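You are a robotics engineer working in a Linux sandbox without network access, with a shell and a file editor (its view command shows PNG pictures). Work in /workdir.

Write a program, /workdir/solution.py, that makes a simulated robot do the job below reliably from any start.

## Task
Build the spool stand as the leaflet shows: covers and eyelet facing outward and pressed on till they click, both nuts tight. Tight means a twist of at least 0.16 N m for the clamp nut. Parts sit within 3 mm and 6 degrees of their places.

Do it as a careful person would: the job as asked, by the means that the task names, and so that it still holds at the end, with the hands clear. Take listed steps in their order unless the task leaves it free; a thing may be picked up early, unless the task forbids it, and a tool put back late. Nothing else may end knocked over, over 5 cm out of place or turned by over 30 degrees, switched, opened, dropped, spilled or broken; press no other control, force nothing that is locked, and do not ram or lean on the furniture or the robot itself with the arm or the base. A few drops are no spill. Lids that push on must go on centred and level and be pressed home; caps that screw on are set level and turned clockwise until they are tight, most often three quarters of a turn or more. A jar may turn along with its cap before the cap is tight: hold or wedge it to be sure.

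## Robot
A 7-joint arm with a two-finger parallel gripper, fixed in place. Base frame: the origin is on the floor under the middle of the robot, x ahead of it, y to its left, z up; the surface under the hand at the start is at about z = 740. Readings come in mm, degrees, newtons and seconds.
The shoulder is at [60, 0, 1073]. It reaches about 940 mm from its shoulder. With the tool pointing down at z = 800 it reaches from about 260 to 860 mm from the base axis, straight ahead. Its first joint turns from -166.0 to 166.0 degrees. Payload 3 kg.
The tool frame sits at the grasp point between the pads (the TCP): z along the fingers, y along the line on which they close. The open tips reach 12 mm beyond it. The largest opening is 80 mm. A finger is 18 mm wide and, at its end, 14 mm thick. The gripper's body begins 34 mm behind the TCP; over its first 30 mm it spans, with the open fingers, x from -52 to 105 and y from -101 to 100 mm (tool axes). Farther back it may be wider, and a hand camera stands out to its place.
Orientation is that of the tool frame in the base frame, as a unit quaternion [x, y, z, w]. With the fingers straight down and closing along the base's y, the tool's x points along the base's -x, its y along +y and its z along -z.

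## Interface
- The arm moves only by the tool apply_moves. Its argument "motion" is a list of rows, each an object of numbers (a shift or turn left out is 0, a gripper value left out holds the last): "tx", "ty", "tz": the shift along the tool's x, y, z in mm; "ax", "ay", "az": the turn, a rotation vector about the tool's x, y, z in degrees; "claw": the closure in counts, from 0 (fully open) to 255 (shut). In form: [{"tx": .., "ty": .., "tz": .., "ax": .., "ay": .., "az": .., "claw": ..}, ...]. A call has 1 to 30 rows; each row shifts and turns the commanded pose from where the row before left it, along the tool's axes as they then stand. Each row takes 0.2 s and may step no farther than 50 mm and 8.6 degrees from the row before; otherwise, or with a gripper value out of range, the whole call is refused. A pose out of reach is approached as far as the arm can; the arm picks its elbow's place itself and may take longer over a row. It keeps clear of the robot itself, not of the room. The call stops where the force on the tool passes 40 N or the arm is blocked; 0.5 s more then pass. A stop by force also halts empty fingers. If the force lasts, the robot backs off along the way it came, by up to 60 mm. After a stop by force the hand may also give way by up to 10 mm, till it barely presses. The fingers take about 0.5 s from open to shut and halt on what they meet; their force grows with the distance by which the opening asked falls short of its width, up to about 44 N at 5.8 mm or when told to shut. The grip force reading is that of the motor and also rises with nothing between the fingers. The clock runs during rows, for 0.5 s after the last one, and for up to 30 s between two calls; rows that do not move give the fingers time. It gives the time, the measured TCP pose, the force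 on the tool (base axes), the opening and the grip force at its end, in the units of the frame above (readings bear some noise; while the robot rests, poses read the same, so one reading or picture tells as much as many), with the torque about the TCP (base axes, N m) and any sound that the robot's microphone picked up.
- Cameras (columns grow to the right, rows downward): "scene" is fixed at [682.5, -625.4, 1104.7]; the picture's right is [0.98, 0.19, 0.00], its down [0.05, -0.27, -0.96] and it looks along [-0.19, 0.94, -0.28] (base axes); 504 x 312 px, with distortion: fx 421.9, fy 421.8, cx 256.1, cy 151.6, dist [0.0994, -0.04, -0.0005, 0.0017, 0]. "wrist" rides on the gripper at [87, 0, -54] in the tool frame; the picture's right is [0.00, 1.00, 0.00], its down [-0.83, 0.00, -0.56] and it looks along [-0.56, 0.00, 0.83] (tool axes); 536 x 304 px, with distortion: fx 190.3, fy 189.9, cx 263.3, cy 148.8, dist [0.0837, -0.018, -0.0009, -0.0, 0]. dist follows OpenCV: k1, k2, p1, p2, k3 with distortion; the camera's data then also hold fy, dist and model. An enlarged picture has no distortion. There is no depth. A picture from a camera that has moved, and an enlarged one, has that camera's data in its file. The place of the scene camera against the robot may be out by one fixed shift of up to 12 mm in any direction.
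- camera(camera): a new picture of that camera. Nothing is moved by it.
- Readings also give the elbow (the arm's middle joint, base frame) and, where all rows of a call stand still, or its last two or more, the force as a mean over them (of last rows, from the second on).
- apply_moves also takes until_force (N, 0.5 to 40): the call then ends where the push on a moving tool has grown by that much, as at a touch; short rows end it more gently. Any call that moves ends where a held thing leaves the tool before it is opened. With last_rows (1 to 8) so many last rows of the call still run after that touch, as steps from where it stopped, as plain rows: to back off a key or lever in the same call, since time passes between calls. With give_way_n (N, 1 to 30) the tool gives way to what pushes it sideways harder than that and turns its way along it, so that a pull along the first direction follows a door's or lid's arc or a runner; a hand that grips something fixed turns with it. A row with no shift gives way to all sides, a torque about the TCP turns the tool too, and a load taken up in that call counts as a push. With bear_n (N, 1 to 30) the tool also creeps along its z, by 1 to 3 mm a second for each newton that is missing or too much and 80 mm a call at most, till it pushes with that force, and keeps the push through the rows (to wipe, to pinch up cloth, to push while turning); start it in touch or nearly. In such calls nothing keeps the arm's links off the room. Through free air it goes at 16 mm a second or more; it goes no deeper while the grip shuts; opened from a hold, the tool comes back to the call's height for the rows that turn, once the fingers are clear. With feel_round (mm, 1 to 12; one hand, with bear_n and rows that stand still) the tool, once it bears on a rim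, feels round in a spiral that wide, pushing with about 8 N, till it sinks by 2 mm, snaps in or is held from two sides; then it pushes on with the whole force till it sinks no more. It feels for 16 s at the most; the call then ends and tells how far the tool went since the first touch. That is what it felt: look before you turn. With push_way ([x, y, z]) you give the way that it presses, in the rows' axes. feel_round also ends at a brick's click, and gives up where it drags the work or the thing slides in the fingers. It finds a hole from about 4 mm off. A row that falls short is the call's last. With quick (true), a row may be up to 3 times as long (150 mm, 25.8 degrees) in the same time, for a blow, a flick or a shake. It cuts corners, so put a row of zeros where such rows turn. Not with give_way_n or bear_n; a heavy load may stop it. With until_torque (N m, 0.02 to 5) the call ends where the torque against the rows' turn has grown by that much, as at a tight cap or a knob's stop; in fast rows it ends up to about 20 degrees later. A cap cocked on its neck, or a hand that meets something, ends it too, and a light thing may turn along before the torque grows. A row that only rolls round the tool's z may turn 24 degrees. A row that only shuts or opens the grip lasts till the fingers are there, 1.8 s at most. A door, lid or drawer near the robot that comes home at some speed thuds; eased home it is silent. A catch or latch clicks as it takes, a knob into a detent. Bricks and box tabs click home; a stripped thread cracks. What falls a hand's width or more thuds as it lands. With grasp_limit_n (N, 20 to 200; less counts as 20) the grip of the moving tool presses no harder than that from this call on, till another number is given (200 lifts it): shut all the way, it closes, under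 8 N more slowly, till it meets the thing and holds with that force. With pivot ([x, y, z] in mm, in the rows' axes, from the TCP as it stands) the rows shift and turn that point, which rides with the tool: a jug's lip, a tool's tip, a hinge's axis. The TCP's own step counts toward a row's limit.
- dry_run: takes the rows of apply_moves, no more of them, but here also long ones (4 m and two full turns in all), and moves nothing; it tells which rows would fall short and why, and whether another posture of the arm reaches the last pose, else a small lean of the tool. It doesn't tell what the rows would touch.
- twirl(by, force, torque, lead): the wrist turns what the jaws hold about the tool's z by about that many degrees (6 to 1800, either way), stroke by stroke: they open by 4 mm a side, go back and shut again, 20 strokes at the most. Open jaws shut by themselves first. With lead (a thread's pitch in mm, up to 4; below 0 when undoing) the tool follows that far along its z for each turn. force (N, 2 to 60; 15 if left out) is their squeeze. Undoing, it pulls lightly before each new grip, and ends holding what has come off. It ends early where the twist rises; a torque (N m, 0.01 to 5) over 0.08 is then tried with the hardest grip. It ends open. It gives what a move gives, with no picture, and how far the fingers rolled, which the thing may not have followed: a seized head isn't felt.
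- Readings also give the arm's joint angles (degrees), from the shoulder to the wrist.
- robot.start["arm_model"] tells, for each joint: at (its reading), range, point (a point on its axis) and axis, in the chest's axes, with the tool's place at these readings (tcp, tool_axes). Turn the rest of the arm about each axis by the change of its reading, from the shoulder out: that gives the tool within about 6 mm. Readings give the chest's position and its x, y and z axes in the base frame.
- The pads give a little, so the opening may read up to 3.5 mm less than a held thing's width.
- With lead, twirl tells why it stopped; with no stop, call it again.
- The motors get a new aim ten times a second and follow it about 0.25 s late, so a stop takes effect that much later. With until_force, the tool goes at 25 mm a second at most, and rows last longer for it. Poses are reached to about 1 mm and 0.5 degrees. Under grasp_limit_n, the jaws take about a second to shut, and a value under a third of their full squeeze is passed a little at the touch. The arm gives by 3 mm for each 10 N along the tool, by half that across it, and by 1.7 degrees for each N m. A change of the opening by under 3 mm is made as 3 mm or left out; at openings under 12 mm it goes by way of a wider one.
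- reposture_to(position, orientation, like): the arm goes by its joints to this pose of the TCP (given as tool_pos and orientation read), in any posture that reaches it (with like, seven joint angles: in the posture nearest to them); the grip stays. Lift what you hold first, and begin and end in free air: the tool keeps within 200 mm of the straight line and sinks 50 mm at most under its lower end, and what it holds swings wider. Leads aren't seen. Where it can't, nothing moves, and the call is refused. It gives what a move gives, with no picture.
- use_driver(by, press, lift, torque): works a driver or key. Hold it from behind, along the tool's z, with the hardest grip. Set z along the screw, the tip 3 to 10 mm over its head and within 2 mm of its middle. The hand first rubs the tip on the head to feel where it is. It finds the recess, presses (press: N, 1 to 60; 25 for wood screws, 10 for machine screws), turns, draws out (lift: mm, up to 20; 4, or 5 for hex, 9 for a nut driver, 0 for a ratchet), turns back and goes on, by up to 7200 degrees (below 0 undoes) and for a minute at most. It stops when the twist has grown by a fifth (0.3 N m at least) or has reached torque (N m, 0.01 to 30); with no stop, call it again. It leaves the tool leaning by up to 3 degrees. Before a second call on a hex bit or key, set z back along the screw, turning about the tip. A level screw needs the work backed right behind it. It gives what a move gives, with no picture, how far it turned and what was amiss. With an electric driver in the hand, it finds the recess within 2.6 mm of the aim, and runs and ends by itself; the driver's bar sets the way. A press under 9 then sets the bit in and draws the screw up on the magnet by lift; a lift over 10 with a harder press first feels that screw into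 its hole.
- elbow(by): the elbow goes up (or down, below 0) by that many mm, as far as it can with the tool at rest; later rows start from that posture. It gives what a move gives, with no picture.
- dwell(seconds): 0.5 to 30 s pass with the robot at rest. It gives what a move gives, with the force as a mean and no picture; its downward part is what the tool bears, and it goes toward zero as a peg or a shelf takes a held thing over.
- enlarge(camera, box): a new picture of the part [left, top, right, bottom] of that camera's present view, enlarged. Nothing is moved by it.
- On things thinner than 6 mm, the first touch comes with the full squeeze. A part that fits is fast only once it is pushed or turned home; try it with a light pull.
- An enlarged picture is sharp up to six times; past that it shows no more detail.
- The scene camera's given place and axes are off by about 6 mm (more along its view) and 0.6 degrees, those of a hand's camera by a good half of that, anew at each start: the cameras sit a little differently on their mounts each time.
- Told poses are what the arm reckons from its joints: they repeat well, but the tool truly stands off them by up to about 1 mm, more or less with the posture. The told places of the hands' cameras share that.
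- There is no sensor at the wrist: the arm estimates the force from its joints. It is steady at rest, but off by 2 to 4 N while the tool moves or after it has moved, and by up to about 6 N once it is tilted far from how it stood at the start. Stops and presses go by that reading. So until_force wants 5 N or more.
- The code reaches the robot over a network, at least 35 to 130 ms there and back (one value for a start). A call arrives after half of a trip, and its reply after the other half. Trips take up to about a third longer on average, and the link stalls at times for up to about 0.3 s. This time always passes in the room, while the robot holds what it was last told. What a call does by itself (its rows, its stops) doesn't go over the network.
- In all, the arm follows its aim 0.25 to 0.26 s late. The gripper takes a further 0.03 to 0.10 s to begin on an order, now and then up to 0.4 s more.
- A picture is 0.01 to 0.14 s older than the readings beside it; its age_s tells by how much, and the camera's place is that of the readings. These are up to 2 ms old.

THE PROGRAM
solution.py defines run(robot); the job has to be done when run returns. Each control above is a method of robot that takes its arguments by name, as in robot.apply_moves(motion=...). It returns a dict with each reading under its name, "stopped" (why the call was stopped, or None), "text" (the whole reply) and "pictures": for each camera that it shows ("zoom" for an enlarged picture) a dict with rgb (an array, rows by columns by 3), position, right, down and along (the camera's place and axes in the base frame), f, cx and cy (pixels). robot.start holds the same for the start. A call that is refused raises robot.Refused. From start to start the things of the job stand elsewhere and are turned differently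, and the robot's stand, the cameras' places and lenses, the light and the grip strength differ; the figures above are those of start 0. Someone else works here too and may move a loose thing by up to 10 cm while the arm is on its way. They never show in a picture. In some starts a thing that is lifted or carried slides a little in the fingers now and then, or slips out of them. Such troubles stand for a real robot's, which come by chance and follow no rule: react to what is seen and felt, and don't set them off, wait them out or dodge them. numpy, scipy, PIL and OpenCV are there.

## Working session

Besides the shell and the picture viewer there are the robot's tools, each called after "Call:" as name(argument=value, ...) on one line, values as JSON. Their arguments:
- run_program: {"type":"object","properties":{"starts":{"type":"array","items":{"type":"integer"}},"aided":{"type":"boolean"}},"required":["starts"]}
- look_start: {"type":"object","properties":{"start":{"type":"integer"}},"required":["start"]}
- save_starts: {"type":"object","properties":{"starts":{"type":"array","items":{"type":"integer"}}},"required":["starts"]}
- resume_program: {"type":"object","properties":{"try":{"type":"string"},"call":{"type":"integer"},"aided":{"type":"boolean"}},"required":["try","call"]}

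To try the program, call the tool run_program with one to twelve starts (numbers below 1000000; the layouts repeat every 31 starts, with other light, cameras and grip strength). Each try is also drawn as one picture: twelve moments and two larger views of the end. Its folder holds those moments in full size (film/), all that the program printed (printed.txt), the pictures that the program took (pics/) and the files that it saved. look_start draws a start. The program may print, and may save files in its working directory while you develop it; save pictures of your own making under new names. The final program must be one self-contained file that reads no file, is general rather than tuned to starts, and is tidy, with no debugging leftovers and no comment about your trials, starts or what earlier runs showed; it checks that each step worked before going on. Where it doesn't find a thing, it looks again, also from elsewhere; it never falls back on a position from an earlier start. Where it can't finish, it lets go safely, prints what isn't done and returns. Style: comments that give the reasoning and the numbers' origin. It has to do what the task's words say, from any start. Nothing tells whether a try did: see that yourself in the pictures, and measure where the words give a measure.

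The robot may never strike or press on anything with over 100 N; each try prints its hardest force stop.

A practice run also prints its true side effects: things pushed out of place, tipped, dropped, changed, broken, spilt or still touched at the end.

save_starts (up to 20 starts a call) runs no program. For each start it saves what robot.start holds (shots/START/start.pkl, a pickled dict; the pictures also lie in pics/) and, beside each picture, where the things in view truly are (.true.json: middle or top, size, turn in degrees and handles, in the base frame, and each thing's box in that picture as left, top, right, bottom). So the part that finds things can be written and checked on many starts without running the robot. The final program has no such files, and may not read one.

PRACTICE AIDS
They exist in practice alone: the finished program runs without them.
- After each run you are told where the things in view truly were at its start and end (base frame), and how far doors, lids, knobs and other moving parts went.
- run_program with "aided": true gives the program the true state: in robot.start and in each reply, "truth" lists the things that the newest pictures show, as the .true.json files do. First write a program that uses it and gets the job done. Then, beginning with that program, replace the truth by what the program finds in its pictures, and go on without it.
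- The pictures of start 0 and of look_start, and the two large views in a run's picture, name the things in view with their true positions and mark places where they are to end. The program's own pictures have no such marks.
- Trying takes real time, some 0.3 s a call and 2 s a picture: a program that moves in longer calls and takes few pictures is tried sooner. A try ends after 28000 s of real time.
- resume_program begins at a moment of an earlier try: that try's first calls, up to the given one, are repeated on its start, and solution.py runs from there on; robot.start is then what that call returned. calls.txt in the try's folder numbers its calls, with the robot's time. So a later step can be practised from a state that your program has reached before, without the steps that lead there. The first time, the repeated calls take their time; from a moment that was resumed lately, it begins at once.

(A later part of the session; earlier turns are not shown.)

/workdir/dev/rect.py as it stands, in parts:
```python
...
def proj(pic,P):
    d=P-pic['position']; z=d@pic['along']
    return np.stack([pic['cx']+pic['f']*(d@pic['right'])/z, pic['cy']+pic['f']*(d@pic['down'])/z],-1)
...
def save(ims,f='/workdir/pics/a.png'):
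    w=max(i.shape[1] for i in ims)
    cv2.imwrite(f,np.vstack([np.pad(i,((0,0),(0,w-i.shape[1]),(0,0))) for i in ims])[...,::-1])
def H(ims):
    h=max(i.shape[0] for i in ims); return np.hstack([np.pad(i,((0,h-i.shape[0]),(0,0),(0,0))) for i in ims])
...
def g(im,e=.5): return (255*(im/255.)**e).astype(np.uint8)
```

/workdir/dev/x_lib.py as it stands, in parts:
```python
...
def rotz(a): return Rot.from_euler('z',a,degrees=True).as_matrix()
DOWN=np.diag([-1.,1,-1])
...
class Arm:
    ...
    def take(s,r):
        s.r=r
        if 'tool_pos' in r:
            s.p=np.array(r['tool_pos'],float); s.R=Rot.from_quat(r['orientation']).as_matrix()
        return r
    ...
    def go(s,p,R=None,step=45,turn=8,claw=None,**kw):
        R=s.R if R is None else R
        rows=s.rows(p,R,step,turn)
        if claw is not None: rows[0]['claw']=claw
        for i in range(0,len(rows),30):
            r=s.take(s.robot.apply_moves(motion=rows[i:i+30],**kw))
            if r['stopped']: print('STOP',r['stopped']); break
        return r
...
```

View /workdir/pics/b.png

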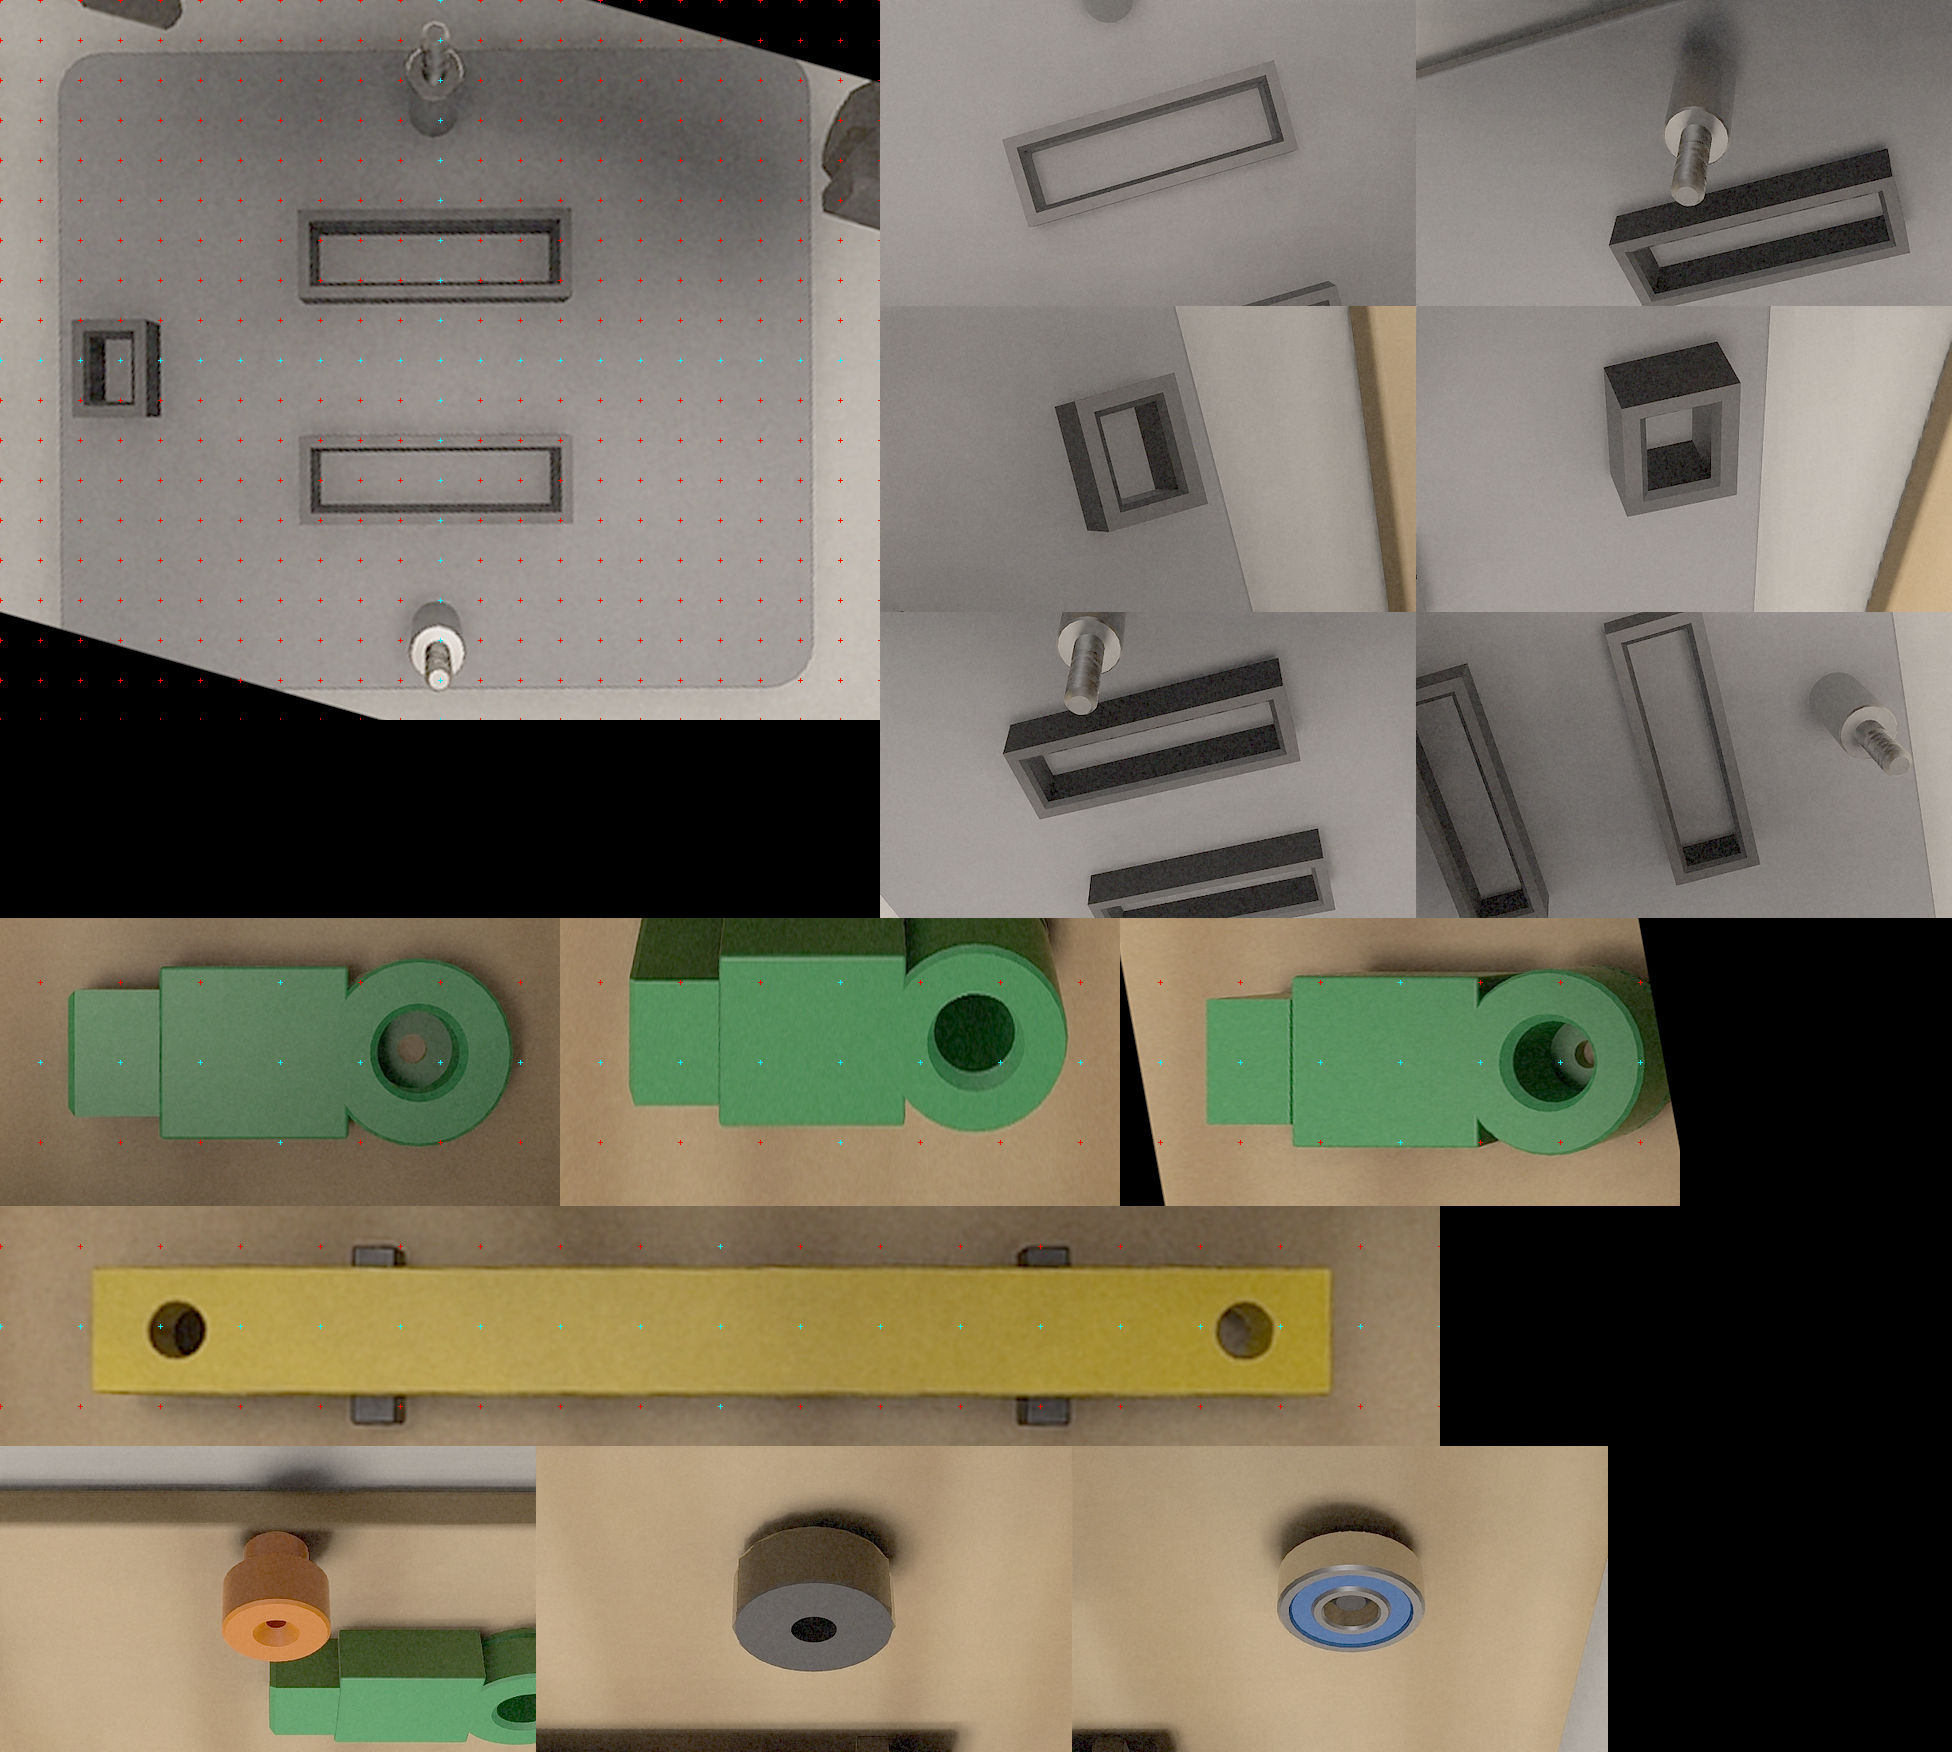

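```bash
cd /workdir/dev; cat > a_geom.py <<'E'
import itertools

import cv2
import numpy as np
from scipy import ndimage
from scipy.spatial import ConvexHull
from scipy.spatial.transform import Rotation

X, Y, Z = np.eye(3)


# ---------------------------------------------------------------- geometry
# A pose is a 4 x 4 matrix; lengths are in mm and angles in degrees.

def unit(v):
    v = np.asarray(v, float)
    return v / np.linalg.norm(v, axis=-1, keepdims=True)


def turn(axis, degrees):
    return Rotation.from_rotvec(np.asarray(axis, float) * degrees, degrees=True).as_matrix()


def pose(R=None, p=(0, 0, 0)):
    T = np.eye(4)
    if R is not None:
        T[:3, :3] = R
    T[:3, 3] = p
    return T


def axes(x=None, y=None, z=None):
    """The rotation that has the two given axes."""
    x = np.cross(y, z) if x is None else x
    y = np.cross(z, x) if y is None else y
    return np.column_stack([unit(x), unit(y), unit(np.cross(x, y))])


def inverse(T):
    return pose(T[:3, :3].T, -T[:3, :3].T @ T[:3, 3])


def apply(T, points):
    return np.asarray(points, float) @ T[:3, :3].T + T[:3, 3]


def shifted(T, by):
    return pose(T[:3, :3], T[:3, 3] + by)


def turned(T, R, about):
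    return pose(R @ T[:3, :3], about + R @ (T[:3, 3] - about))


def rotation_vector(R):
    return Rotation.from_matrix(R).as_rotvec(degrees=True)


def angle_between(a, b):
    return np.degrees(np.arccos(np.clip(unit(a) @ unit(b), -1, 1)))


def heading(v):
    return np.degrees(np.arctan2(v[1], v[0]))


def level(v):
    return unit([v[0], v[1], 0])


def wrap(degrees):
    return (degrees + 180) % 360 - 180


def box(x, y, z):
    return np.array(list(itertools.product(x, y, z)), float)


def prism(outline, z):
    return np.array([(x, y, h) for x, y in outline for h in z], float)


def circle(centre, radius, count):
    a = (np.arange(count) + 0.5) * 2 * np.pi / count
    return np.asarray(centre, float) + radius * np.column_stack([np.cos(a), np.sin(a), 0 * a])


class Shape:
    """A rigid thing made of convex blocks and of rods along its own z.

    blocks: corner lists. rods: (x, y, radius, z0, z1). rings: (x, y, radius, z), further
    circles that show on a face, such as the mouths of holes. The shape knows its true edges
    (for fitting it to pictures) and its solid (for hidden lines and for clearances).
    """

    def __init__(self, blocks=(), rods=(), rings=(), step=2.0, skip=None):
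        self.rods = list(rods)
        self.corners = list(blocks) + [
            np.vstack([circle((x, y, z), r, 16) for z in (z0, z1)]) for x, y, r, z0, z1 in rods]
        hulls = [ConvexHull(c) for c in self.corners]
        faces = [np.unique(h.equations.round(6), axis=0) for h in hulls]
        self.planes = np.vstack(faces)
        self.first = np.cumsum([0] + [len(f) for f in faces[:-1]])
        points, along = [], []
        for hull in hulls[:len(blocks)]:
            for a, b in self._creases(hull):
                n = max(1, round(np.linalg.norm(b - a) / step))
                points += [a + (b - a) * (k + 0.5) / n for k in range(n)]
                along += [unit(b - a)] * n
        rims = [(x, y, r, z) for x, y, r, z0, z1 in rods for z in (z0, z1)]
        points, along = self._with_circles(points, along, rims, step)
        keep = self._on_edge(points, along)
        self.points, self.along = self._with_circles(points[keep], along[keep], rings, step)
        if skip:
            keep = ~skip(self.points)
            self.points, self.along = self.points[keep], self.along[keep]
        self.step = step
        every = np.vstack(self.corners)
        self.middle = (every.min(0) + every.max(0)) / 2
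        self.radius = np.linalg.norm(every - self.middle, axis=1).max()

    @staticmethod
    def _creases(hull):
        for i, (tri, others) in enumerate(zip(hull.simplices, hull.neighbors)):
            for k, j in enumerate(others):
                if j > i and hull.equations[i, :3] @ hull.equations[j, :3] < 0.9:
                    yield hull.points[np.delete(tri, k)]

    @staticmethod
    def _with_circles(points, along, circles, step):
        points, along = list(points), list(along)
        for x, y, r, z in circles:
            ring = circle((0, 0, 0), 1, max(16, round(2 * np.pi * r / step)))
            points += list(ring * r + (x, y, z))
            along += list(np.cross(Z, ring))
        return np.array(points), np.array(along)

    def _on_edge(self, points, along):
        """Drops the seams where two blocks join flush, and edges that are buried."""
        u = unit(np.cross(along, (0.31, 0.57, 0.76)))
        v = np.cross(along, u)
        ring = circle((0, 0, 0), 0.45, 24)
        inside = sum((self.distance(points + a * u + b * v) < 0).astype(int) for a, b, _ in ring)
        return (abs(inside - 12) > 1) & (inside < 21)

    def distance(self, points):
        """Distance to the solid (a little short off corners); below 0 inside it."""
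        d = points @ self.planes[:, :3].T + self.planes[:, 3]
        return np.maximum.reduceat(d, self.first, axis=1).min(1)

    def hides(self, eye, points, grow=-0.12):
        """Which of the points the solid hides from the eye (all in the shape's own frame)."""
        start = points @ self.planes[:, :3].T + self.planes[:, 3] - grow
        rate = (eye - points) @ self.planes[:, :3].T
        rate[abs(rate) < 1e-9] = 1e-9
        t = -start / rate
        enter = np.maximum.reduceat(np.where(rate < 0, t, 0), self.first, axis=1)
        leave = np.minimum.reduceat(np.where(rate > 0, t, 1), self.first, axis=1)
        return (np.maximum(enter, 0) < np.minimum(leave, 1)).any(1)

    def edges(self, eye):
        """Points on the edges and outlines that the eye sees, with their directions."""
        points, along = [self.points], [self.along]
        for x, y, r, z0, z1 in self.rods:
            to_eye = eye[:2] - (x, y)
            far = np.linalg.norm(to_eye)
            n = round((z1 - z0) / self.step)
            if far > 2 * r and n > 1:
                z = z0 + (z1 - z0) * (np.arange(n) + 0.5) / n
                for side in (-1, 1):
                    a = np.arctan2(to_eye[1], to_eye[0]) + side * np.arccos(r / far)
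                    points.append(np.outer(z, Z) + (x + r * np.cos(a), y + r * np.sin(a), 0))
                    along.append(np.tile(Z, (n, 1)))
        points, along = np.vstack(points), np.vstack(along)
        seen = ~self.hides(eye, points)
        return points[seen], along[seen]
E
cat > t_shapes0.py <<'E'
from a_geom import *
def mirrored(blocks): return list(blocks)+[b*(-1,1,1) for b in blocks]
def side_plate(y0,t):
    return mirrored([box((30.3,57),(y0,y0+35.5),(0,t)),
        prism([(8.5,y0+13),(30.3,y0+13),(30.3,y0+33.5),(8.5,y0+20.3)],(0,t))])+[box((-30.3,30.3),(y0,y0+13),(0,t))]
def frame(x,y,a,b,w,z):
    return [box((x-a-w,x+a+w),(y+s*b,y+s*(b+w)),z) for s in (-1,1)]+[box((x+s*a,x+s*(a+w)),(y-b,y+b),z) for s in (-1,1)]
def rounded(a,b,r):
    return [(sx*(a-r+r*np.cos(t)),sy*(b-r+r*np.sin(t))) for sx in (-1,1) for sy in (-1,1) for t in np.linspace(0,np.pi/2,6)]
S={}
S['rail']=Shape(side_plate(12.5,4.5)+[box((-30,30),(0,12),(0,14)),box((-28,28),(12,24),(0,13))],[(s*42,34,4,4.5,17) for s in (-1,1)])
S['cover']=Shape(side_plate(0,5),[(s*42,21.5,8,5,7.5) for s in (-1,1)])
S['base']=Shape([prism(rounded(85,100,12),(0,6))]+frame(28,0,7.3,30.3,4,(6,18))+frame(-28,0,7.3,30.3,4,(6,18))+frame(0,-82.5,8.3,5.3,4,(6,18)),
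   [(s*68,0,r,a,b) for s in (-1,1) for r,a,b in ((6,6,33),(3,33,53.5))],step=3)
S['bar']=Shape([box((-79,79),(-8,8),(0,8))],rings=[(s*68,0,3.6,8) for s in (-1,1)])
S['guide']=Shape([box((-8,8),(0,12),(0,10)),box((-11,11),(12,36),(0,10))],[(0,45,12,0,10)],[(0,45,6.2,10)],step=1.2)
S['eyelet']=Shape(rods=[(0,0,5,0,7),(0,0,8,7,16)],rings=[(0,0,3.5,16)],step=1)
S['nut']=Shape(rods=[(0,0,11.9,0,13)],rings=[(0,0,3.3,13)],step=1)
S['bearing']=Shape(rods=[(0,0,11,0,7)],rings=[(0,0,9.3,7),(0,0,5.8,7)],step=1)
E
cat > c_view.py <<'E'
from a_geom import *  # build:drop


# ---------------------------------------------------------------- pictures

class View:
    """A picture without distortion. mount: the camera's true pose in its told frame."""

    def __init__(self, picture, mount=np.eye(4)):
        self.rgb = picture["rgb"]
        self.f = picture["f"]
        self.centre = np.array([picture["cx"], picture["cy"]])
        R = np.column_stack([picture["right"], picture["down"], picture["along"]])
        self.told = pose(Rotation.from_matrix(R).as_matrix(), picture["position"])
        self.pose = self.told @ mount
        self.size = np.array(self.rgb.shape[1::-1])
        # The square root lifts the edges of black parts to the level of those of bright ones.
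        self.tone = cv2.GaussianBlur(np.sqrt(self.rgb.astype(np.float32) + 8) * 16, (0, 0), 0.8)
        self.screens = []

    @property
    def eye(self):
        return self.pose[:3, 3]

    def project(self, points):
        local = apply(inverse(self.pose), points)
        return self.centre + self.f * local[..., :2] / np.maximum(local[..., 2:], 1)

    def inside(self, pixels, border=0):
        return ((pixels >= border) & (pixels <= self.size - 1 - border)).all(-1)

    def on_plane(self, pixels, z):
        rays = np.insert((np.asarray(pixels, float) - self.centre) / self.f, 2, 1, axis=-1)
        rays = rays @ self.pose[:3, :3].T
        return self.eye + rays * (z - self.eye[2]) / rays[..., 2:]

    def sample(self, image, pixels):
        pixels = pixels.astype(np.float32)
        return cv2.remap(image, pixels[..., 0], pixels[..., 1], cv2.INTER_LINEAR,
                         borderMode=cv2.BORDER_REPLICATE)

    def visible_edges(self, shape, T, screens=()):
        """The shape's edge points that should show, and the edges' normals in the picture."""
        local, along = shape.edges(apply(inverse(T), self.eye))
        points = apply(T, local)
        pixels = self.project(points)
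        run = self.project(apply(T, local + 0.1 * along)) - pixels
        scale = self.f / np.linalg.norm(points - self.eye, axis=1)
        keep = self.inside(pixels, 3) & (np.linalg.norm(run, axis=1) > 0.03 * scale)
        for other, place, grow in list(screens) + self.screens:
            if keep.any():
                back = inverse(place)
                keep[keep] = ~other.hides(apply(back, self.eye), apply(back, points[keep]), grow)
        return local[keep], pixels[keep], unit(run[keep]) @ np.array([[0, 1], [-1, 0]])

    def find_edges(self, pixels, normals, reach):
        """For each point, the offset along its normal to the likeliest edge, and its contrast."""
        n = int(np.ceil(reach)) + 2
        steps = np.arange(-n, n + 1)
        line = pixels[:, None] + steps[:, None] * normals[:, None]
        aside = 1.5 * normals[:, None, ::-1] * (1, -1)
        profile = sum(self.sample(self.tone, line + k * aside) for k in (-1, 0, 1)) / 3
        slope = np.linalg.norm(profile[:, 2:] - profile[:, :-2], axis=2) / 2
        before, here, after = slope[:, :-2], slope[:, 1:-1], slope[:, 2:]
        peak = (here >= before) & (here > after)
        offset = steps[2:-2] + 0.5 * (before - after) / np.minimum(before - 2 * here + after, -1e-6)
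        merit = peak * here / (here + 12) * np.exp(-(np.where(peak, offset, 0) / reach) ** 2)
        best = np.arange(len(pixels)), merit.argmax(1)
        return np.where(peak, offset, 0)[best], (here * peak)[best]

    def gradient(self, points, normals):
        """How far each point's image moves along its normal as the point moves (px per mm)."""
        local = apply(inverse(self.pose), points)
        depth = local[:, 2:]
        back = -(normals * local[:, :2]).sum(1, keepdims=True) / depth
        return (self.f / depth * np.hstack([normals, back])) @ self.pose[:3, :3].T
E
cat > t_dims.py <<'E'
import pickle,sys
from c_view import *
from t_shapes0 import S
from rect import H,V,g,save
D=pickle.load(open('../runs/007_start10/meas.pkl','rb'))
def P0(name,c,yaw):
    R=turn(Z,yaw); return pose(R,np.array(c,float)-R@S[name].middle)
T={'base':P0('base',(574,336,767),-129),'rail':P0('rail',(400,534,756.5),-45),'cover':P0('cover',(345,480,760),-45),'guide':P0('guide',(247,391,753),45),
   'eyelet':P0('eyelet',(243,348,756),0),'nut':P0('nut',(274,451,754.5),0),'bar':P0('bar',(639,-8,758),-43),'bearing':P0('bearing',(616,99,755.5),0)}
VW={n:[View(p) for p in D[n]] for n in T}
def obs(n,v,reach_mm,Tn):
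    loc,px,nm=v.visible_edges(S[n],Tn)
    if len(loc)<5: return None
    P=apply(Tn,loc); sc=v.f/np.median(apply(inverse(v.pose),P)[:,2])
    off,st=v.find_edges(px,nm,max(1.5,reach_mm*sc))
    G=v.gradient(P,nm)/sc; r=off/sc
    w=(st>2.5)*st/(st+8)/(1+(r/(0.35*reach_mm))**2)
    return loc,P,G,r,w
mount=np.eye(4); names=list(T)
for reach in (6,6,5,4,3,3,2,2,1.5,1,1,.7,.7,.7):
    N=6+6*len(names); A=np.eye(N)*1e-3; b=np.zeros(N)
    for i,n in enumerate(names):
        c=apply(T[n],S[n].middle)
        if n!='base':
            A[6+6*i+3,6+6*i+3]+=1e8;A[6+6*i+4,6+6*i+4]+=1e8
        for v in VW[n]:
            v.pose=v.told@mount
            o=obs(n,v,reach,T[n])
            if o is None: continue
            loc,P,G,r,w=o
            J=np.zeros((len(r),N)); Rc=v.pose[:3,:3]
            J[:,:3]=-G@Rc; J[:,3:6]=-np.cross(P-v.eye,G)@Rc
            J[:,6+6*i:9+6*i]=G; J[:,9+6*i:12+6*i]=np.cross(P-c,G)
            A+=J.T@(J*w[:,None]); b+=J.T@(w*r)
    x=np.linalg.solve(A,b)
    mount=mount@pose(Rotation.from_rotvec(x[3:6]).as_matrix(),x[:3])
    for i,n in enumerate(names):
        c=apply(T[n],S[n].middle); d=x[6+6*i:12+6*i]
        T[n]=shifted(turned(T[n],Rotation.from_rotvec(d[3:]).as_matrix(),c),d[:3])
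    print(reach,mount[:3,3].round(2),rotation_vector(mount[:3,:3]).round(3))
for n in names: print(n,apply(T[n],S[n].middle).round(2),rotation_vector(T[n][:3,:3]).round(2))
pickle.dump((mount,T),open('fit0.pkl','wb'))
def overlay(v,n,Tn,sc=2):
    im=cv2.resize(g(v.rgb,.6),None,fx=sc,fy=sc,interpolation=cv2.INTER_CUBIC)
    for p in v.visible_edges(S[n],Tn)[1]: cv2.circle(im,tuple(np.round((p+.5)*sc-.5).astype(int)),1,(255,0,0) if n!='eyelet' else (0,255,255),-1)
    return im
if __name__=='__main__':
    L=[('base',7),('base',9),('base',11),('rail',2),('rail',0),('cover',2),('guide',2),('eyelet',2),('nut',2)]
    ims=[overlay(VW[n][i],n,T[n],1.2) for n,i in L]
    save([H(ims[k:k+3]) for k in (0,3,6)],'/workdir/pics/b.png')
E
time python3 t_dims.py
```

```text
6 [-1.26  0.69 -1.68] [-0.058  0.299 -0.05 ]
6 [-1.53  1.2  -2.3 ] [-0.014  0.355 -0.006]
5 [-1.56  1.32 -2.44] [-0.007  0.357 -0.002]
4 [-1.64  1.21 -2.37] [-0.031  0.379 -0.017]
3 [-1.68  1.1  -2.34] [-0.057  0.397 -0.05 ]
3 [-1.69  1.06 -2.33] [-0.067  0.402 -0.065]
2 [-1.7   1.   -2.35] [-0.078  0.411 -0.09 ]
2 [-1.7   0.98 -2.35] [-0.085  0.415 -0.105]
1.5 [-1.7   0.93 -2.38] [-0.096  0.417 -0.114]
1 [-1.71  0.9  -2.4 ] [-0.104  0.423 -0.124]
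1 [-1.7   0.88 -2.42] [-0.109  0.424 -0.13 ]
0.7 [-1.71  0.87 -2.42] [-0.113  0.427 -0.137]
0.7 [-1.71  0.86 -2.42] [-0.116  0.428 -0.141]
0.7 [-1.71  0.86 -2.42] [-0.117  0.429 -0.144]
base [573.2  336.5  768.37] [ 9.0000e-02 -3.0000e-02 -1.2846e+02]
rail [399.2  534.55 756.46] [  0.    -0.   -44.74]
cover [344.67 480.2  759.46] [ -0.    -0.   -44.78]
guide [246.72 391.3  752.51] [-0.   -0.   45.33]
eyelet [242.75 348.53 755.57] [ 0.    0.   10.86]
nut [273.88 451.64 754.15] [ 0.   0.  45.6]
bar [638.94  -6.98 757.52] [  0.     0.   -42.91]
bearing [615.63  99.82 754.82] [  0.     0.   -66.61]
real	0m6.626s
user	0m8.792s
sys	0m1.589s
```

```bash
cd /workdir/dev; cat > t_dims2.py <<'E'
import sys,io,contextlib
with contextlib.redirect_stdout(io.StringIO()):
    from t_dims import *
from collections import defaultdict
def report(n,reach=1.5):
    sh=S[n]; G_=defaultdict(list)
    for v in VW[n]:
        o=obs(n,v,reach,T[n])
        if o is None: continue
        loc,P,G,r,w=o; G=G@T[n][:3,:3]
        for l,gv,ri,wi in zip(loc,G,r,w):
            d=np.linalg.norm(sh.points-l,axis=1); k=d.argmin()
            a=sh.along[k] if d[k]<1e-6 else Z
            key=None
            for (x,y,rad,z) in [(x,y,r_,z) for x,y,r_,z0,z1 in sh.rods for z in (z0,z1)]+RINGS.get(n,[]):
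                if abs(np.hypot(l[0]-x,l[1]-y)-rad)<1e-3 and abs(l[2]-z)<1e-3:
                    e=unit([l[0]-x,l[1]-y,0]); key=('ring',abs(x),y,rad,z); J=[gv@e,gv[2],gv[0]*np.sign(x),gv[1]*(y!=0)]
            if key is None and d[k]<1e-6 and abs(a).max()>.999:
                ax=abs(a).argmax(); o_=[i for i in range(3) if i!=ax]
                s=np.array([np.sign(l[0]),np.sign(l[1]) if n in('base','bar') and abs(l[1]+82)>12 else 1,1])
                key=('line','xyz'[ax],)+tuple((l*s)[o_].round(1)); J=list((gv*s)[o_])
            if key: G_[key].append((J,ri,wi))
    print('==',n, T[n][2,3].round(2))
    for k in sorted(G_,key=str):
        J=np.array([j for j,_,_ in G_[k]]);r=np.array([j for _,j,_ in G_[k]]);w=np.array([j for _,_,j in G_[k]])
        if w.sum()<6: continue
        A=J.T@(J*w[:,None])+np.eye(J.shape[1])*.05; x=np.linalg.solve(A,J.T@(w*r)); sd=np.sqrt(np.diag(np.linalg.inv(A)))*.3
        if k[0]=='ring': print(f'  ring r{k[3]} z{k[4]} at {k[1]},{k[2]} -> r {k[3]+x[0]:.2f} z {k[4]+x[1]:.2f} x {k[1]+x[2]:.2f} y {k[2]+x[3]:.2f} n{w.sum():.0f}')
        else: print(f'  {k[1]}-line {k[2]},{k[3]} -> {k[2]+x[0]:.2f}{"?"*int(sd[0]>.3)}, {k[3]+x[1]:.2f}{"?"*int(sd[1]>.3)} n{w.sum():.0f}')
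RINGS={'bar':[(s*68,0,3.6,8) for s in (-1,1)],'guide':[(0,45,6.2,10)],'eyelet':[(0,0,3.5,16)],'nut':[(0,0,3.3,13)],'bearing':[(0,0,9.3,7),(0,0,5.8,7)]}
for n in sys.argv[1:]: report(n,2.5 if n=='base' else 1.2)
E
python3 t_dims2.py base rail cover
```

```text
== base 741.62
  x-line -73.2,18.0 -> -72.65, 18.62 n50
  x-line -73.2,6.0 -> -72.76, 6.62 n58
  x-line -77.2,18.0 -> -76.57, 18.76 n30
  x-line -87.8,18.0 -> -88.68, 16.19 n26
  x-line -87.8,6.0 -> -87.54, 6.31 n31
  x-line -91.8,18.0 -> -91.50, 18.39 n61
  x-line 100.0,6.0 -> 100.00, 6.03 n423
  x-line 30.3,18.0 -> 30.61, 17.81 n163
  x-line 30.3,6.0 -> 30.37, 6.21 n113
  x-line 34.3,18.0 -> 34.41, 18.26 n291
  x-line 34.3,6.0 -> 34.48, 7.42? n105
  y-line 12.3,18.0 -> 12.41, 18.30 n80
  y-line 12.3,6.0 -> 12.46, 6.69 n42
  y-line 16.7,18.0 -> 17.21, 18.26 n314
  y-line 16.7,6.0 -> 17.12, 6.67 n198
  y-line 20.7,18.0 -> 20.85, 18.06 n333
  y-line 20.7,6.0 -> 20.87, 5.41 n153
  y-line 35.3,18.0 -> 35.55, 17.31 n318
  y-line 35.3,6.0 -> 35.65, 6.20 n279
  y-line 39.3,18.0 -> 39.64, 18.25 n377
  y-line 39.3,6.0 -> 39.81, 6.74 n126
  y-line 8.3,18.0 -> 8.56, 17.29 n44
  y-line 8.3,6.0 -> 8.11, 6.58 n17
  y-line 85.0,0.0 -> 85.09, -0.00 n84
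  y-line 85.0,6.0 -> 85.00, 5.95 n687
  z-line 12.3,-73.2 -> 12.33, -72.86 n51
  z-line 12.3,-91.8 -> 12.38, -91.45 n28
  z-line 16.7,34.3 -> 17.21, 34.36 n85
  z-line 20.7,30.3 -> 20.57, 30.66 n28
  z-line 35.3,30.3 -> 35.93, 30.72 n32
  z-line 39.3,34.3 -> 39.53, 34.38 n62
  z-line 8.3,-87.8 -> 8.82, -88.13 n15
  ring r3 z33 at 68,0 -> r 2.97 z 32.64 x 68.05 y 0.00 n196
  ring r3 z53.5 at 68,0 -> r 2.48 z 52.68 x 68.02 y 0.00 n154
  ring r6 z33 at 68,0 -> r 6.11 z 32.48 x 68.06 y 0.00 n251
  ring r6 z6 at 68,0 -> r 6.32 z 6.22 x 67.98 y 0.00 n127
== rail 747.96
  x-line 0.0,0.0 -> 0.44, -0.84 n24
  x-line 0.0,14.0 -> 0.09, 14.05 n69
  x-line 12.0,13.0 -> 12.12, 13.03? n27
  x-line 12.0,14.0 -> 12.13, 13.64 n38
  x-line 12.5,0.0 -> 12.42, -0.17 n45
  x-line 12.5,4.5 -> 12.39, 4.62 n64
  x-line 24.0,13.0 -> 23.75, 13.25 n41
  x-line 25.5,4.5 -> 25.68, 4.68? n10
  x-line 48.0,4.5 -> 47.82, 4.65 n68
  y-line 28.0,13.0 -> 27.92, 13.26 n23
  y-line 30.0,14.0 -> 30.05, 13.56 n26
  y-line 57.0,4.5 -> 57.01, 4.77 n76
  y-line 8.5,0.0 -> 8.85, -0.34? n10
  y-line 8.5,4.5 -> 8.58, 4.88 n15
  z-line 30.0,0.0 -> 29.80, 0.26 n15
  z-line 30.0,12.0 -> 29.89?, 11.87 n6
  z-line 30.3,48.0 -> 30.14, 47.75 n6
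  z-line 57.0,12.5 -> 56.89, 12.27 n9
  ring r4 z17 at 42,34 -> r 3.88 z 16.98 x 42.01 y 33.78 n80
  ring r4 z4.5 at 42,34 -> r 3.77 z 4.22 x 42.00 y 33.90 n30
== cover 755.71
  x-line 0.0,0.0 -> 0.01, 0.22 n120
  x-line 0.0,5.0 -> -0.06, 4.98 n211
  x-line 13.0,5.0 -> 13.27, 5.12 n22
  x-line 35.5,5.0 -> 35.20, 5.09 n71
  y-line 30.3,5.0 -> 30.26, 4.81 n7
  y-line 57.0,5.0 -> 56.93, 4.93 n102
  y-line 8.5,0.0 -> 8.76, -0.27 n14
  y-line 8.5,5.0 -> 8.56, 5.01 n31
  z-line 57.0,0.0 -> 56.81, -0.07 n8
  z-line 8.5,20.3 -> 8.74, 20.38 n7
  ring r8 z5 at 42,21.5 -> r 8.06 z 5.16 x 42.03 y 21.46 n77
  ring r8 z7.5 at 42,21.5 -> r 7.91 z 7.47 x 42.06 y 21.51 n89
```

View /workdir/pics/b.png

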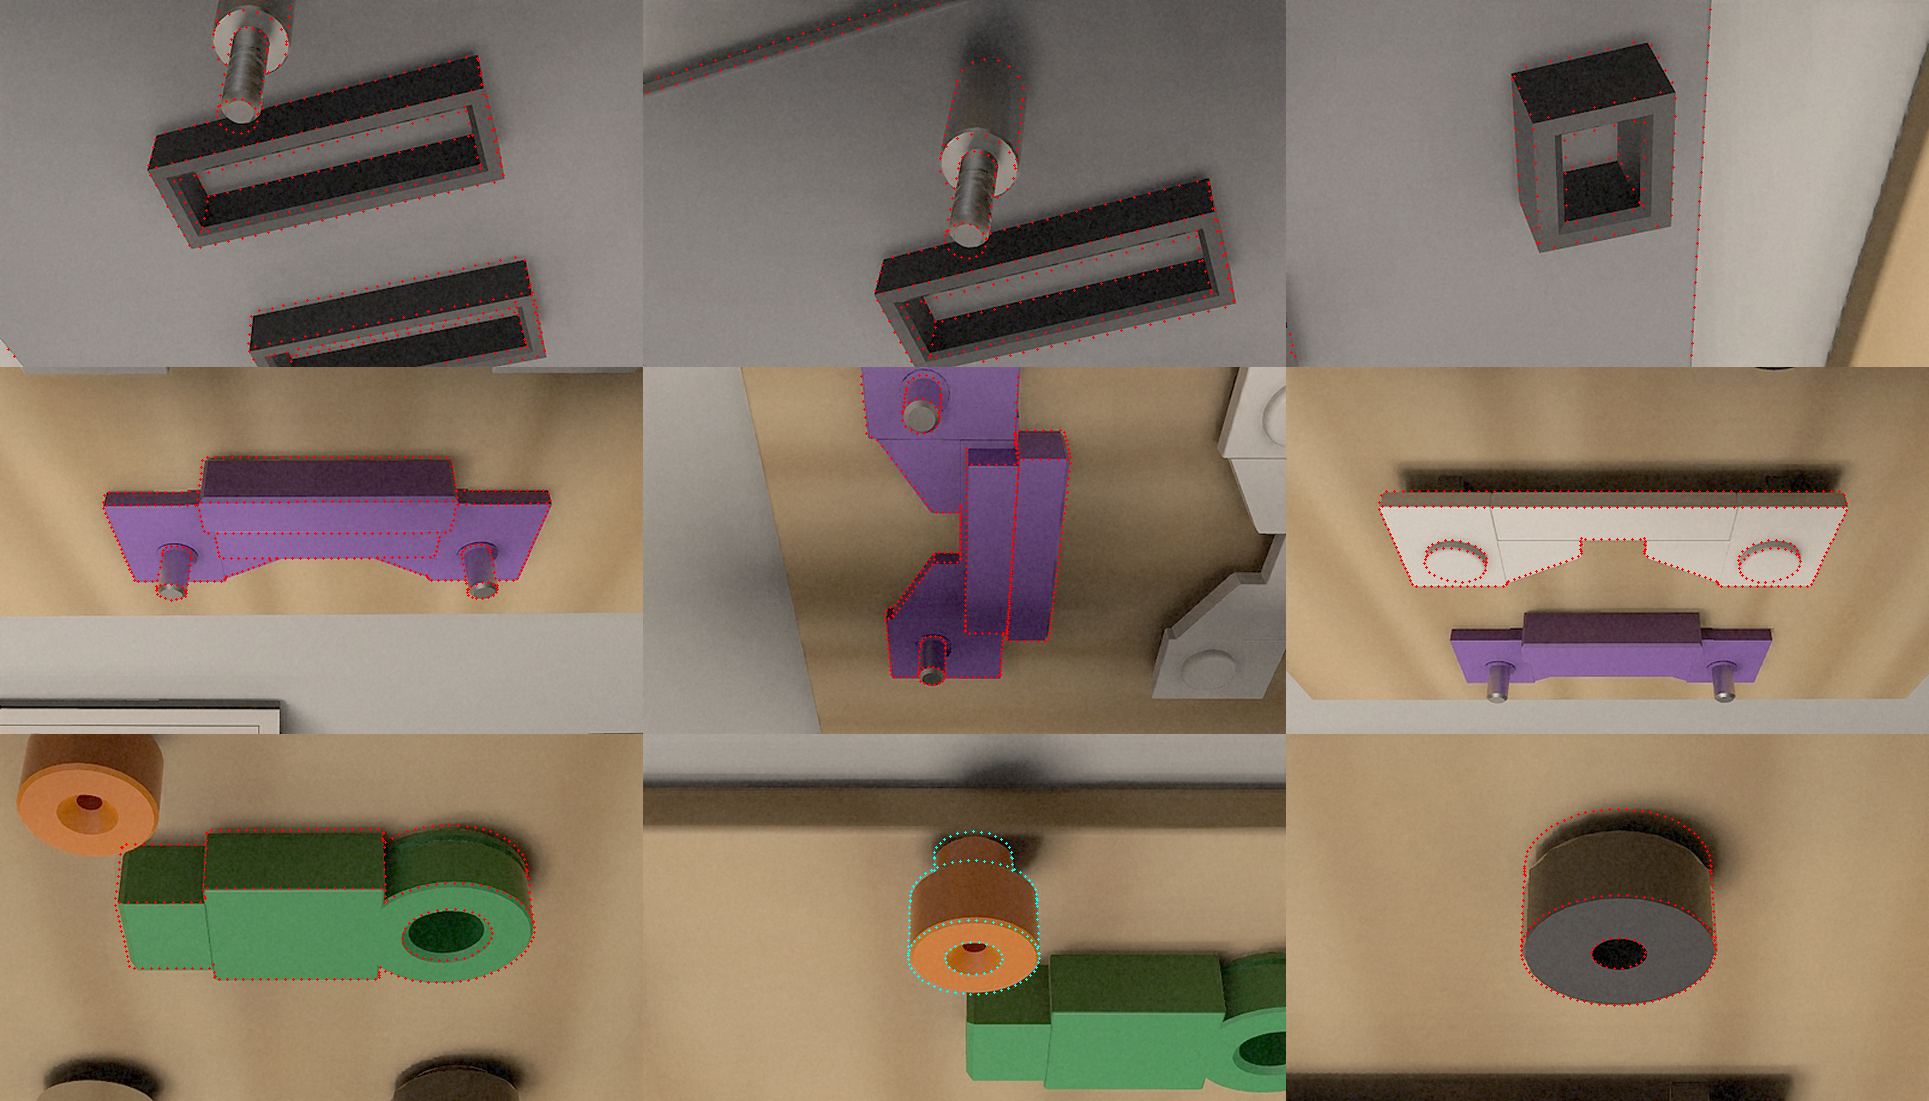

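```bash
cd /workdir/dev; python3 t_dims2.py guide bar eyelet nut bearing; python3 - <<'E'
from rect import *
a=cv2.imread('../runs/003_start0/pics/009_zoom.png')[200:300,230:350]
b=cv2.imread('../runs/003_start0/pics/007_zoom.png')[150:250,0:140]
c=cv2.imread('../runs/003_start0/pics/008_zoom.png')[45:145,130:300]
save([cv2.resize(g(H([a,b,c]))[...,::-1],None,fx=4,fy=4,interpolation=cv2.INTER_CUBIC)],'/workdir/pics/b.png')
E
```

```text
== guide 747.51
  x-line 0.0,10.0 -> 0.20, 9.13 n21
  x-line 12.0,10.0 -> 11.98, 9.91 n13
  x-line 36.0,10.0 -> 35.88, 10.03 n19
  y-line 11.0,0.0 -> 10.87, 0.25 n36
  y-line 11.0,10.0 -> 10.91, 10.09 n128
  y-line 8.0,0.0 -> 7.95, 0.16 n16
  y-line 8.0,10.0 -> 8.03, 10.15 n62
  z-line 11.0,12.0 -> 10.93, 11.98 n24
  z-line 11.0,36.0 -> 10.96, 35.99 n18
  z-line 8.0,0.0 -> 8.06, 0.46 n14
  ring r12 z0 at 0,45 -> r 11.78 z -0.24 x 0.00 y 45.07 n30
  ring r12 z10 at 0,45 -> r 11.98 z 9.74 x 0.00 y 44.97 n141
  ring r6.2 z10 at 0,45 -> r 6.23 z 10.27 x 0.00 y 45.01 n84
== bar 753.52
  x-line 8.0,0.0 -> 7.66, 0.11 n74
  x-line 8.0,8.0 -> 7.90, 7.92 n305
  y-line 79.0,8.0 -> 79.01, 7.70? n17
  z-line 79.0,8.0 -> 78.95, 7.98 n10
  ring r3.6 z8 at 68,0 -> r 3.58 z 7.96 x 68.00 y 0.00 n61
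== eyelet 747.57
  ring r3.5 z16 at 0,0 -> r 3.46 z 16.19 x 0.00 y 0.00 n65
  ring r5 z0 at 0,0 -> r 4.90 z 0.34 x 0.00 y 0.00 n15
  ring r8 z16 at 0,0 -> r 7.94 z 15.78 x 0.00 y 0.00 n129
  ring r8 z7 at 0,0 -> r 7.92 z 7.13 x 0.00 y 0.00 n59
== nut 747.65
  ring r11.9 z0 at 0,0 -> r 11.69 z 0.00 x 0.00 y 0.00 n51
  ring r11.9 z13 at 0,0 -> r 11.70 z 13.03 x 0.00 y 0.00 n196
  ring r3.3 z13 at 0,0 -> r 3.33 z 13.10 x 0.00 y 0.00 n74
== bearing 751.32
  ring r11 z0 at 0,0 -> r 10.83 z 0.34 x 0.00 y 0.00 n45
  ring r11 z7 at 0,0 -> r 10.83 z 6.79 x 0.00 y 0.00 n101
  ring r5.8 z7 at 0,0 -> r 5.72 z 6.88 x 0.00 y 0.00 n62
  ring r9.3 z7 at 0,0 -> r 9.26 z 7.15 x 0.00 y 0.00 n121
```

View /workdir/pics/b.png

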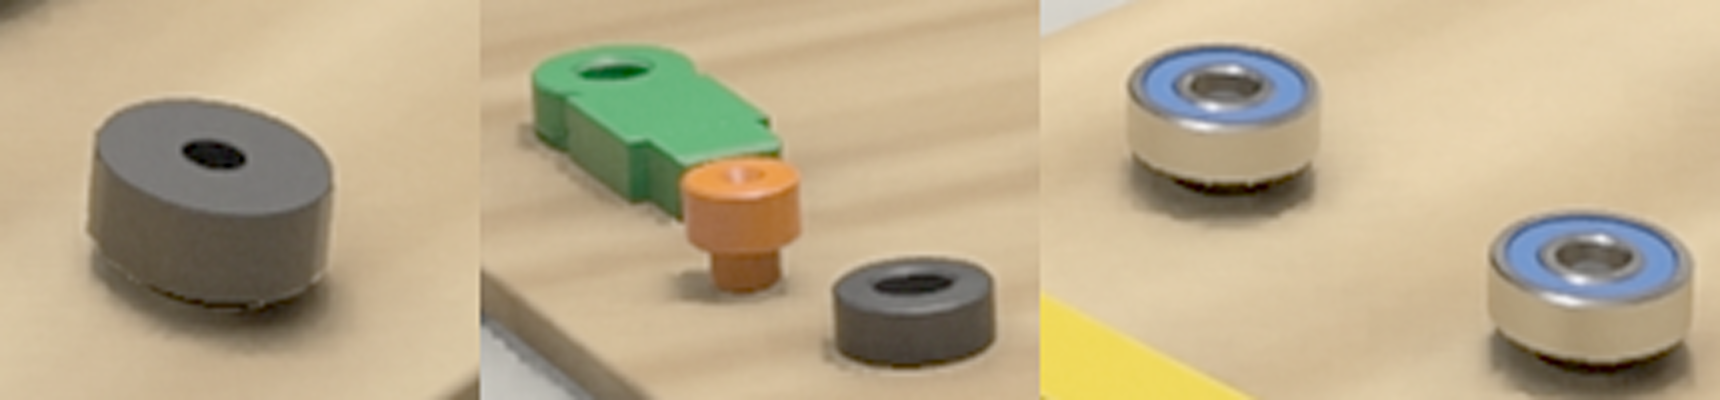

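```bash
cd /workdir/dev; cat > e2.py <<'E'
def show(tag,r):
    print(tag,r['t'],r['tool_pos'],r['ft_force'],r['wrist_torque'],r['opening'],r['grasp_force'],r['joint angles'],r['stopped'])
def run(robot):
    a=Arm(robot)
    R=rotz(40)@DOWN
    P=np.array([700,20,0.])
    show('up',a.go(P+[0,0,800],R,claw=255))
    show('near',a.go(P+[0,0,768],R))
    r=a.go(P+[0,0,750],R,step=1,until_force=6); show('touch',r); print(r['text'])
    for i in range(2): show('zero',a.take(robot.apply_moves(motion=[{},{},{}])))
    for i in range(3): show('1mm',a.take(robot.apply_moves(motion=[{'tz':1}])))
    for i in range(2): show('zero',a.take(robot.apply_moves(motion=[{},{},{}])))
    for i in range(6): show('-1mm',a.take(robot.apply_moves(motion=[{'tz':-1}])))
    for i in range(3): show('.3mm',a.take(robot.apply_moves(motion=[{'tx':.3}])))
    a.go(P+[0,0,860],R)
    # free table in front of the base
    P=np.array([620,400,0.])
    P=np.array([790,80,0.])
    for yaw,pitch in ((-38+180-180,-45),):
        pass
    P=np.array([660,170,0.])
    for yaw,pitch in ((142,-45),(-38,65)):
        R=rotz(yaw)@DOWN@Rot.from_euler('y',pitch,degrees=True).as_matrix()
        a.go(P+[0,0,880],rotz(50)@DOWN); a.go(P+[0,0,880],rotz(yaw)@DOWN)
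        show('tilt',a.go(P+[0,0,830],R)); print(a.R.round(2))
        show('tilt',a.go(P+[0,0,792],R))
        r=a.go(P+[0,0,766],R,step=1,until_force=6); show('touch',r)
        d=a.p-robot.start['pictures']['scene']['position']
        robot.enlarge(camera='scene',box=[240,150,400,250])
        a.go(P+[0,0,880],R)
    R=rotz(35)@DOWN
    RB=rotz(-55); B=np.array([524,289,0.])
    a.go(B+RB@[0,-60,860],R)
    a.go(B+RB@[0,-55,765],R)
    r=a.go(B+RB@[0,-70,765],R,step=1,until_force=15); show('push',r)
    a.go(B+RB@[0,-55,765],R); a.go(B+RB@[0,-60,900],R)
    for c in (0,60,120,180,220,230,240): show('claw%d'%c,a.take(robot.apply_moves(motion=[{'claw':c}])))
    d=robot.dry_run(motion=[{'tx':-500}]); print(d)
E
cat x_lib.py e2.py > ../solution.py
```

```text
(no output)
```

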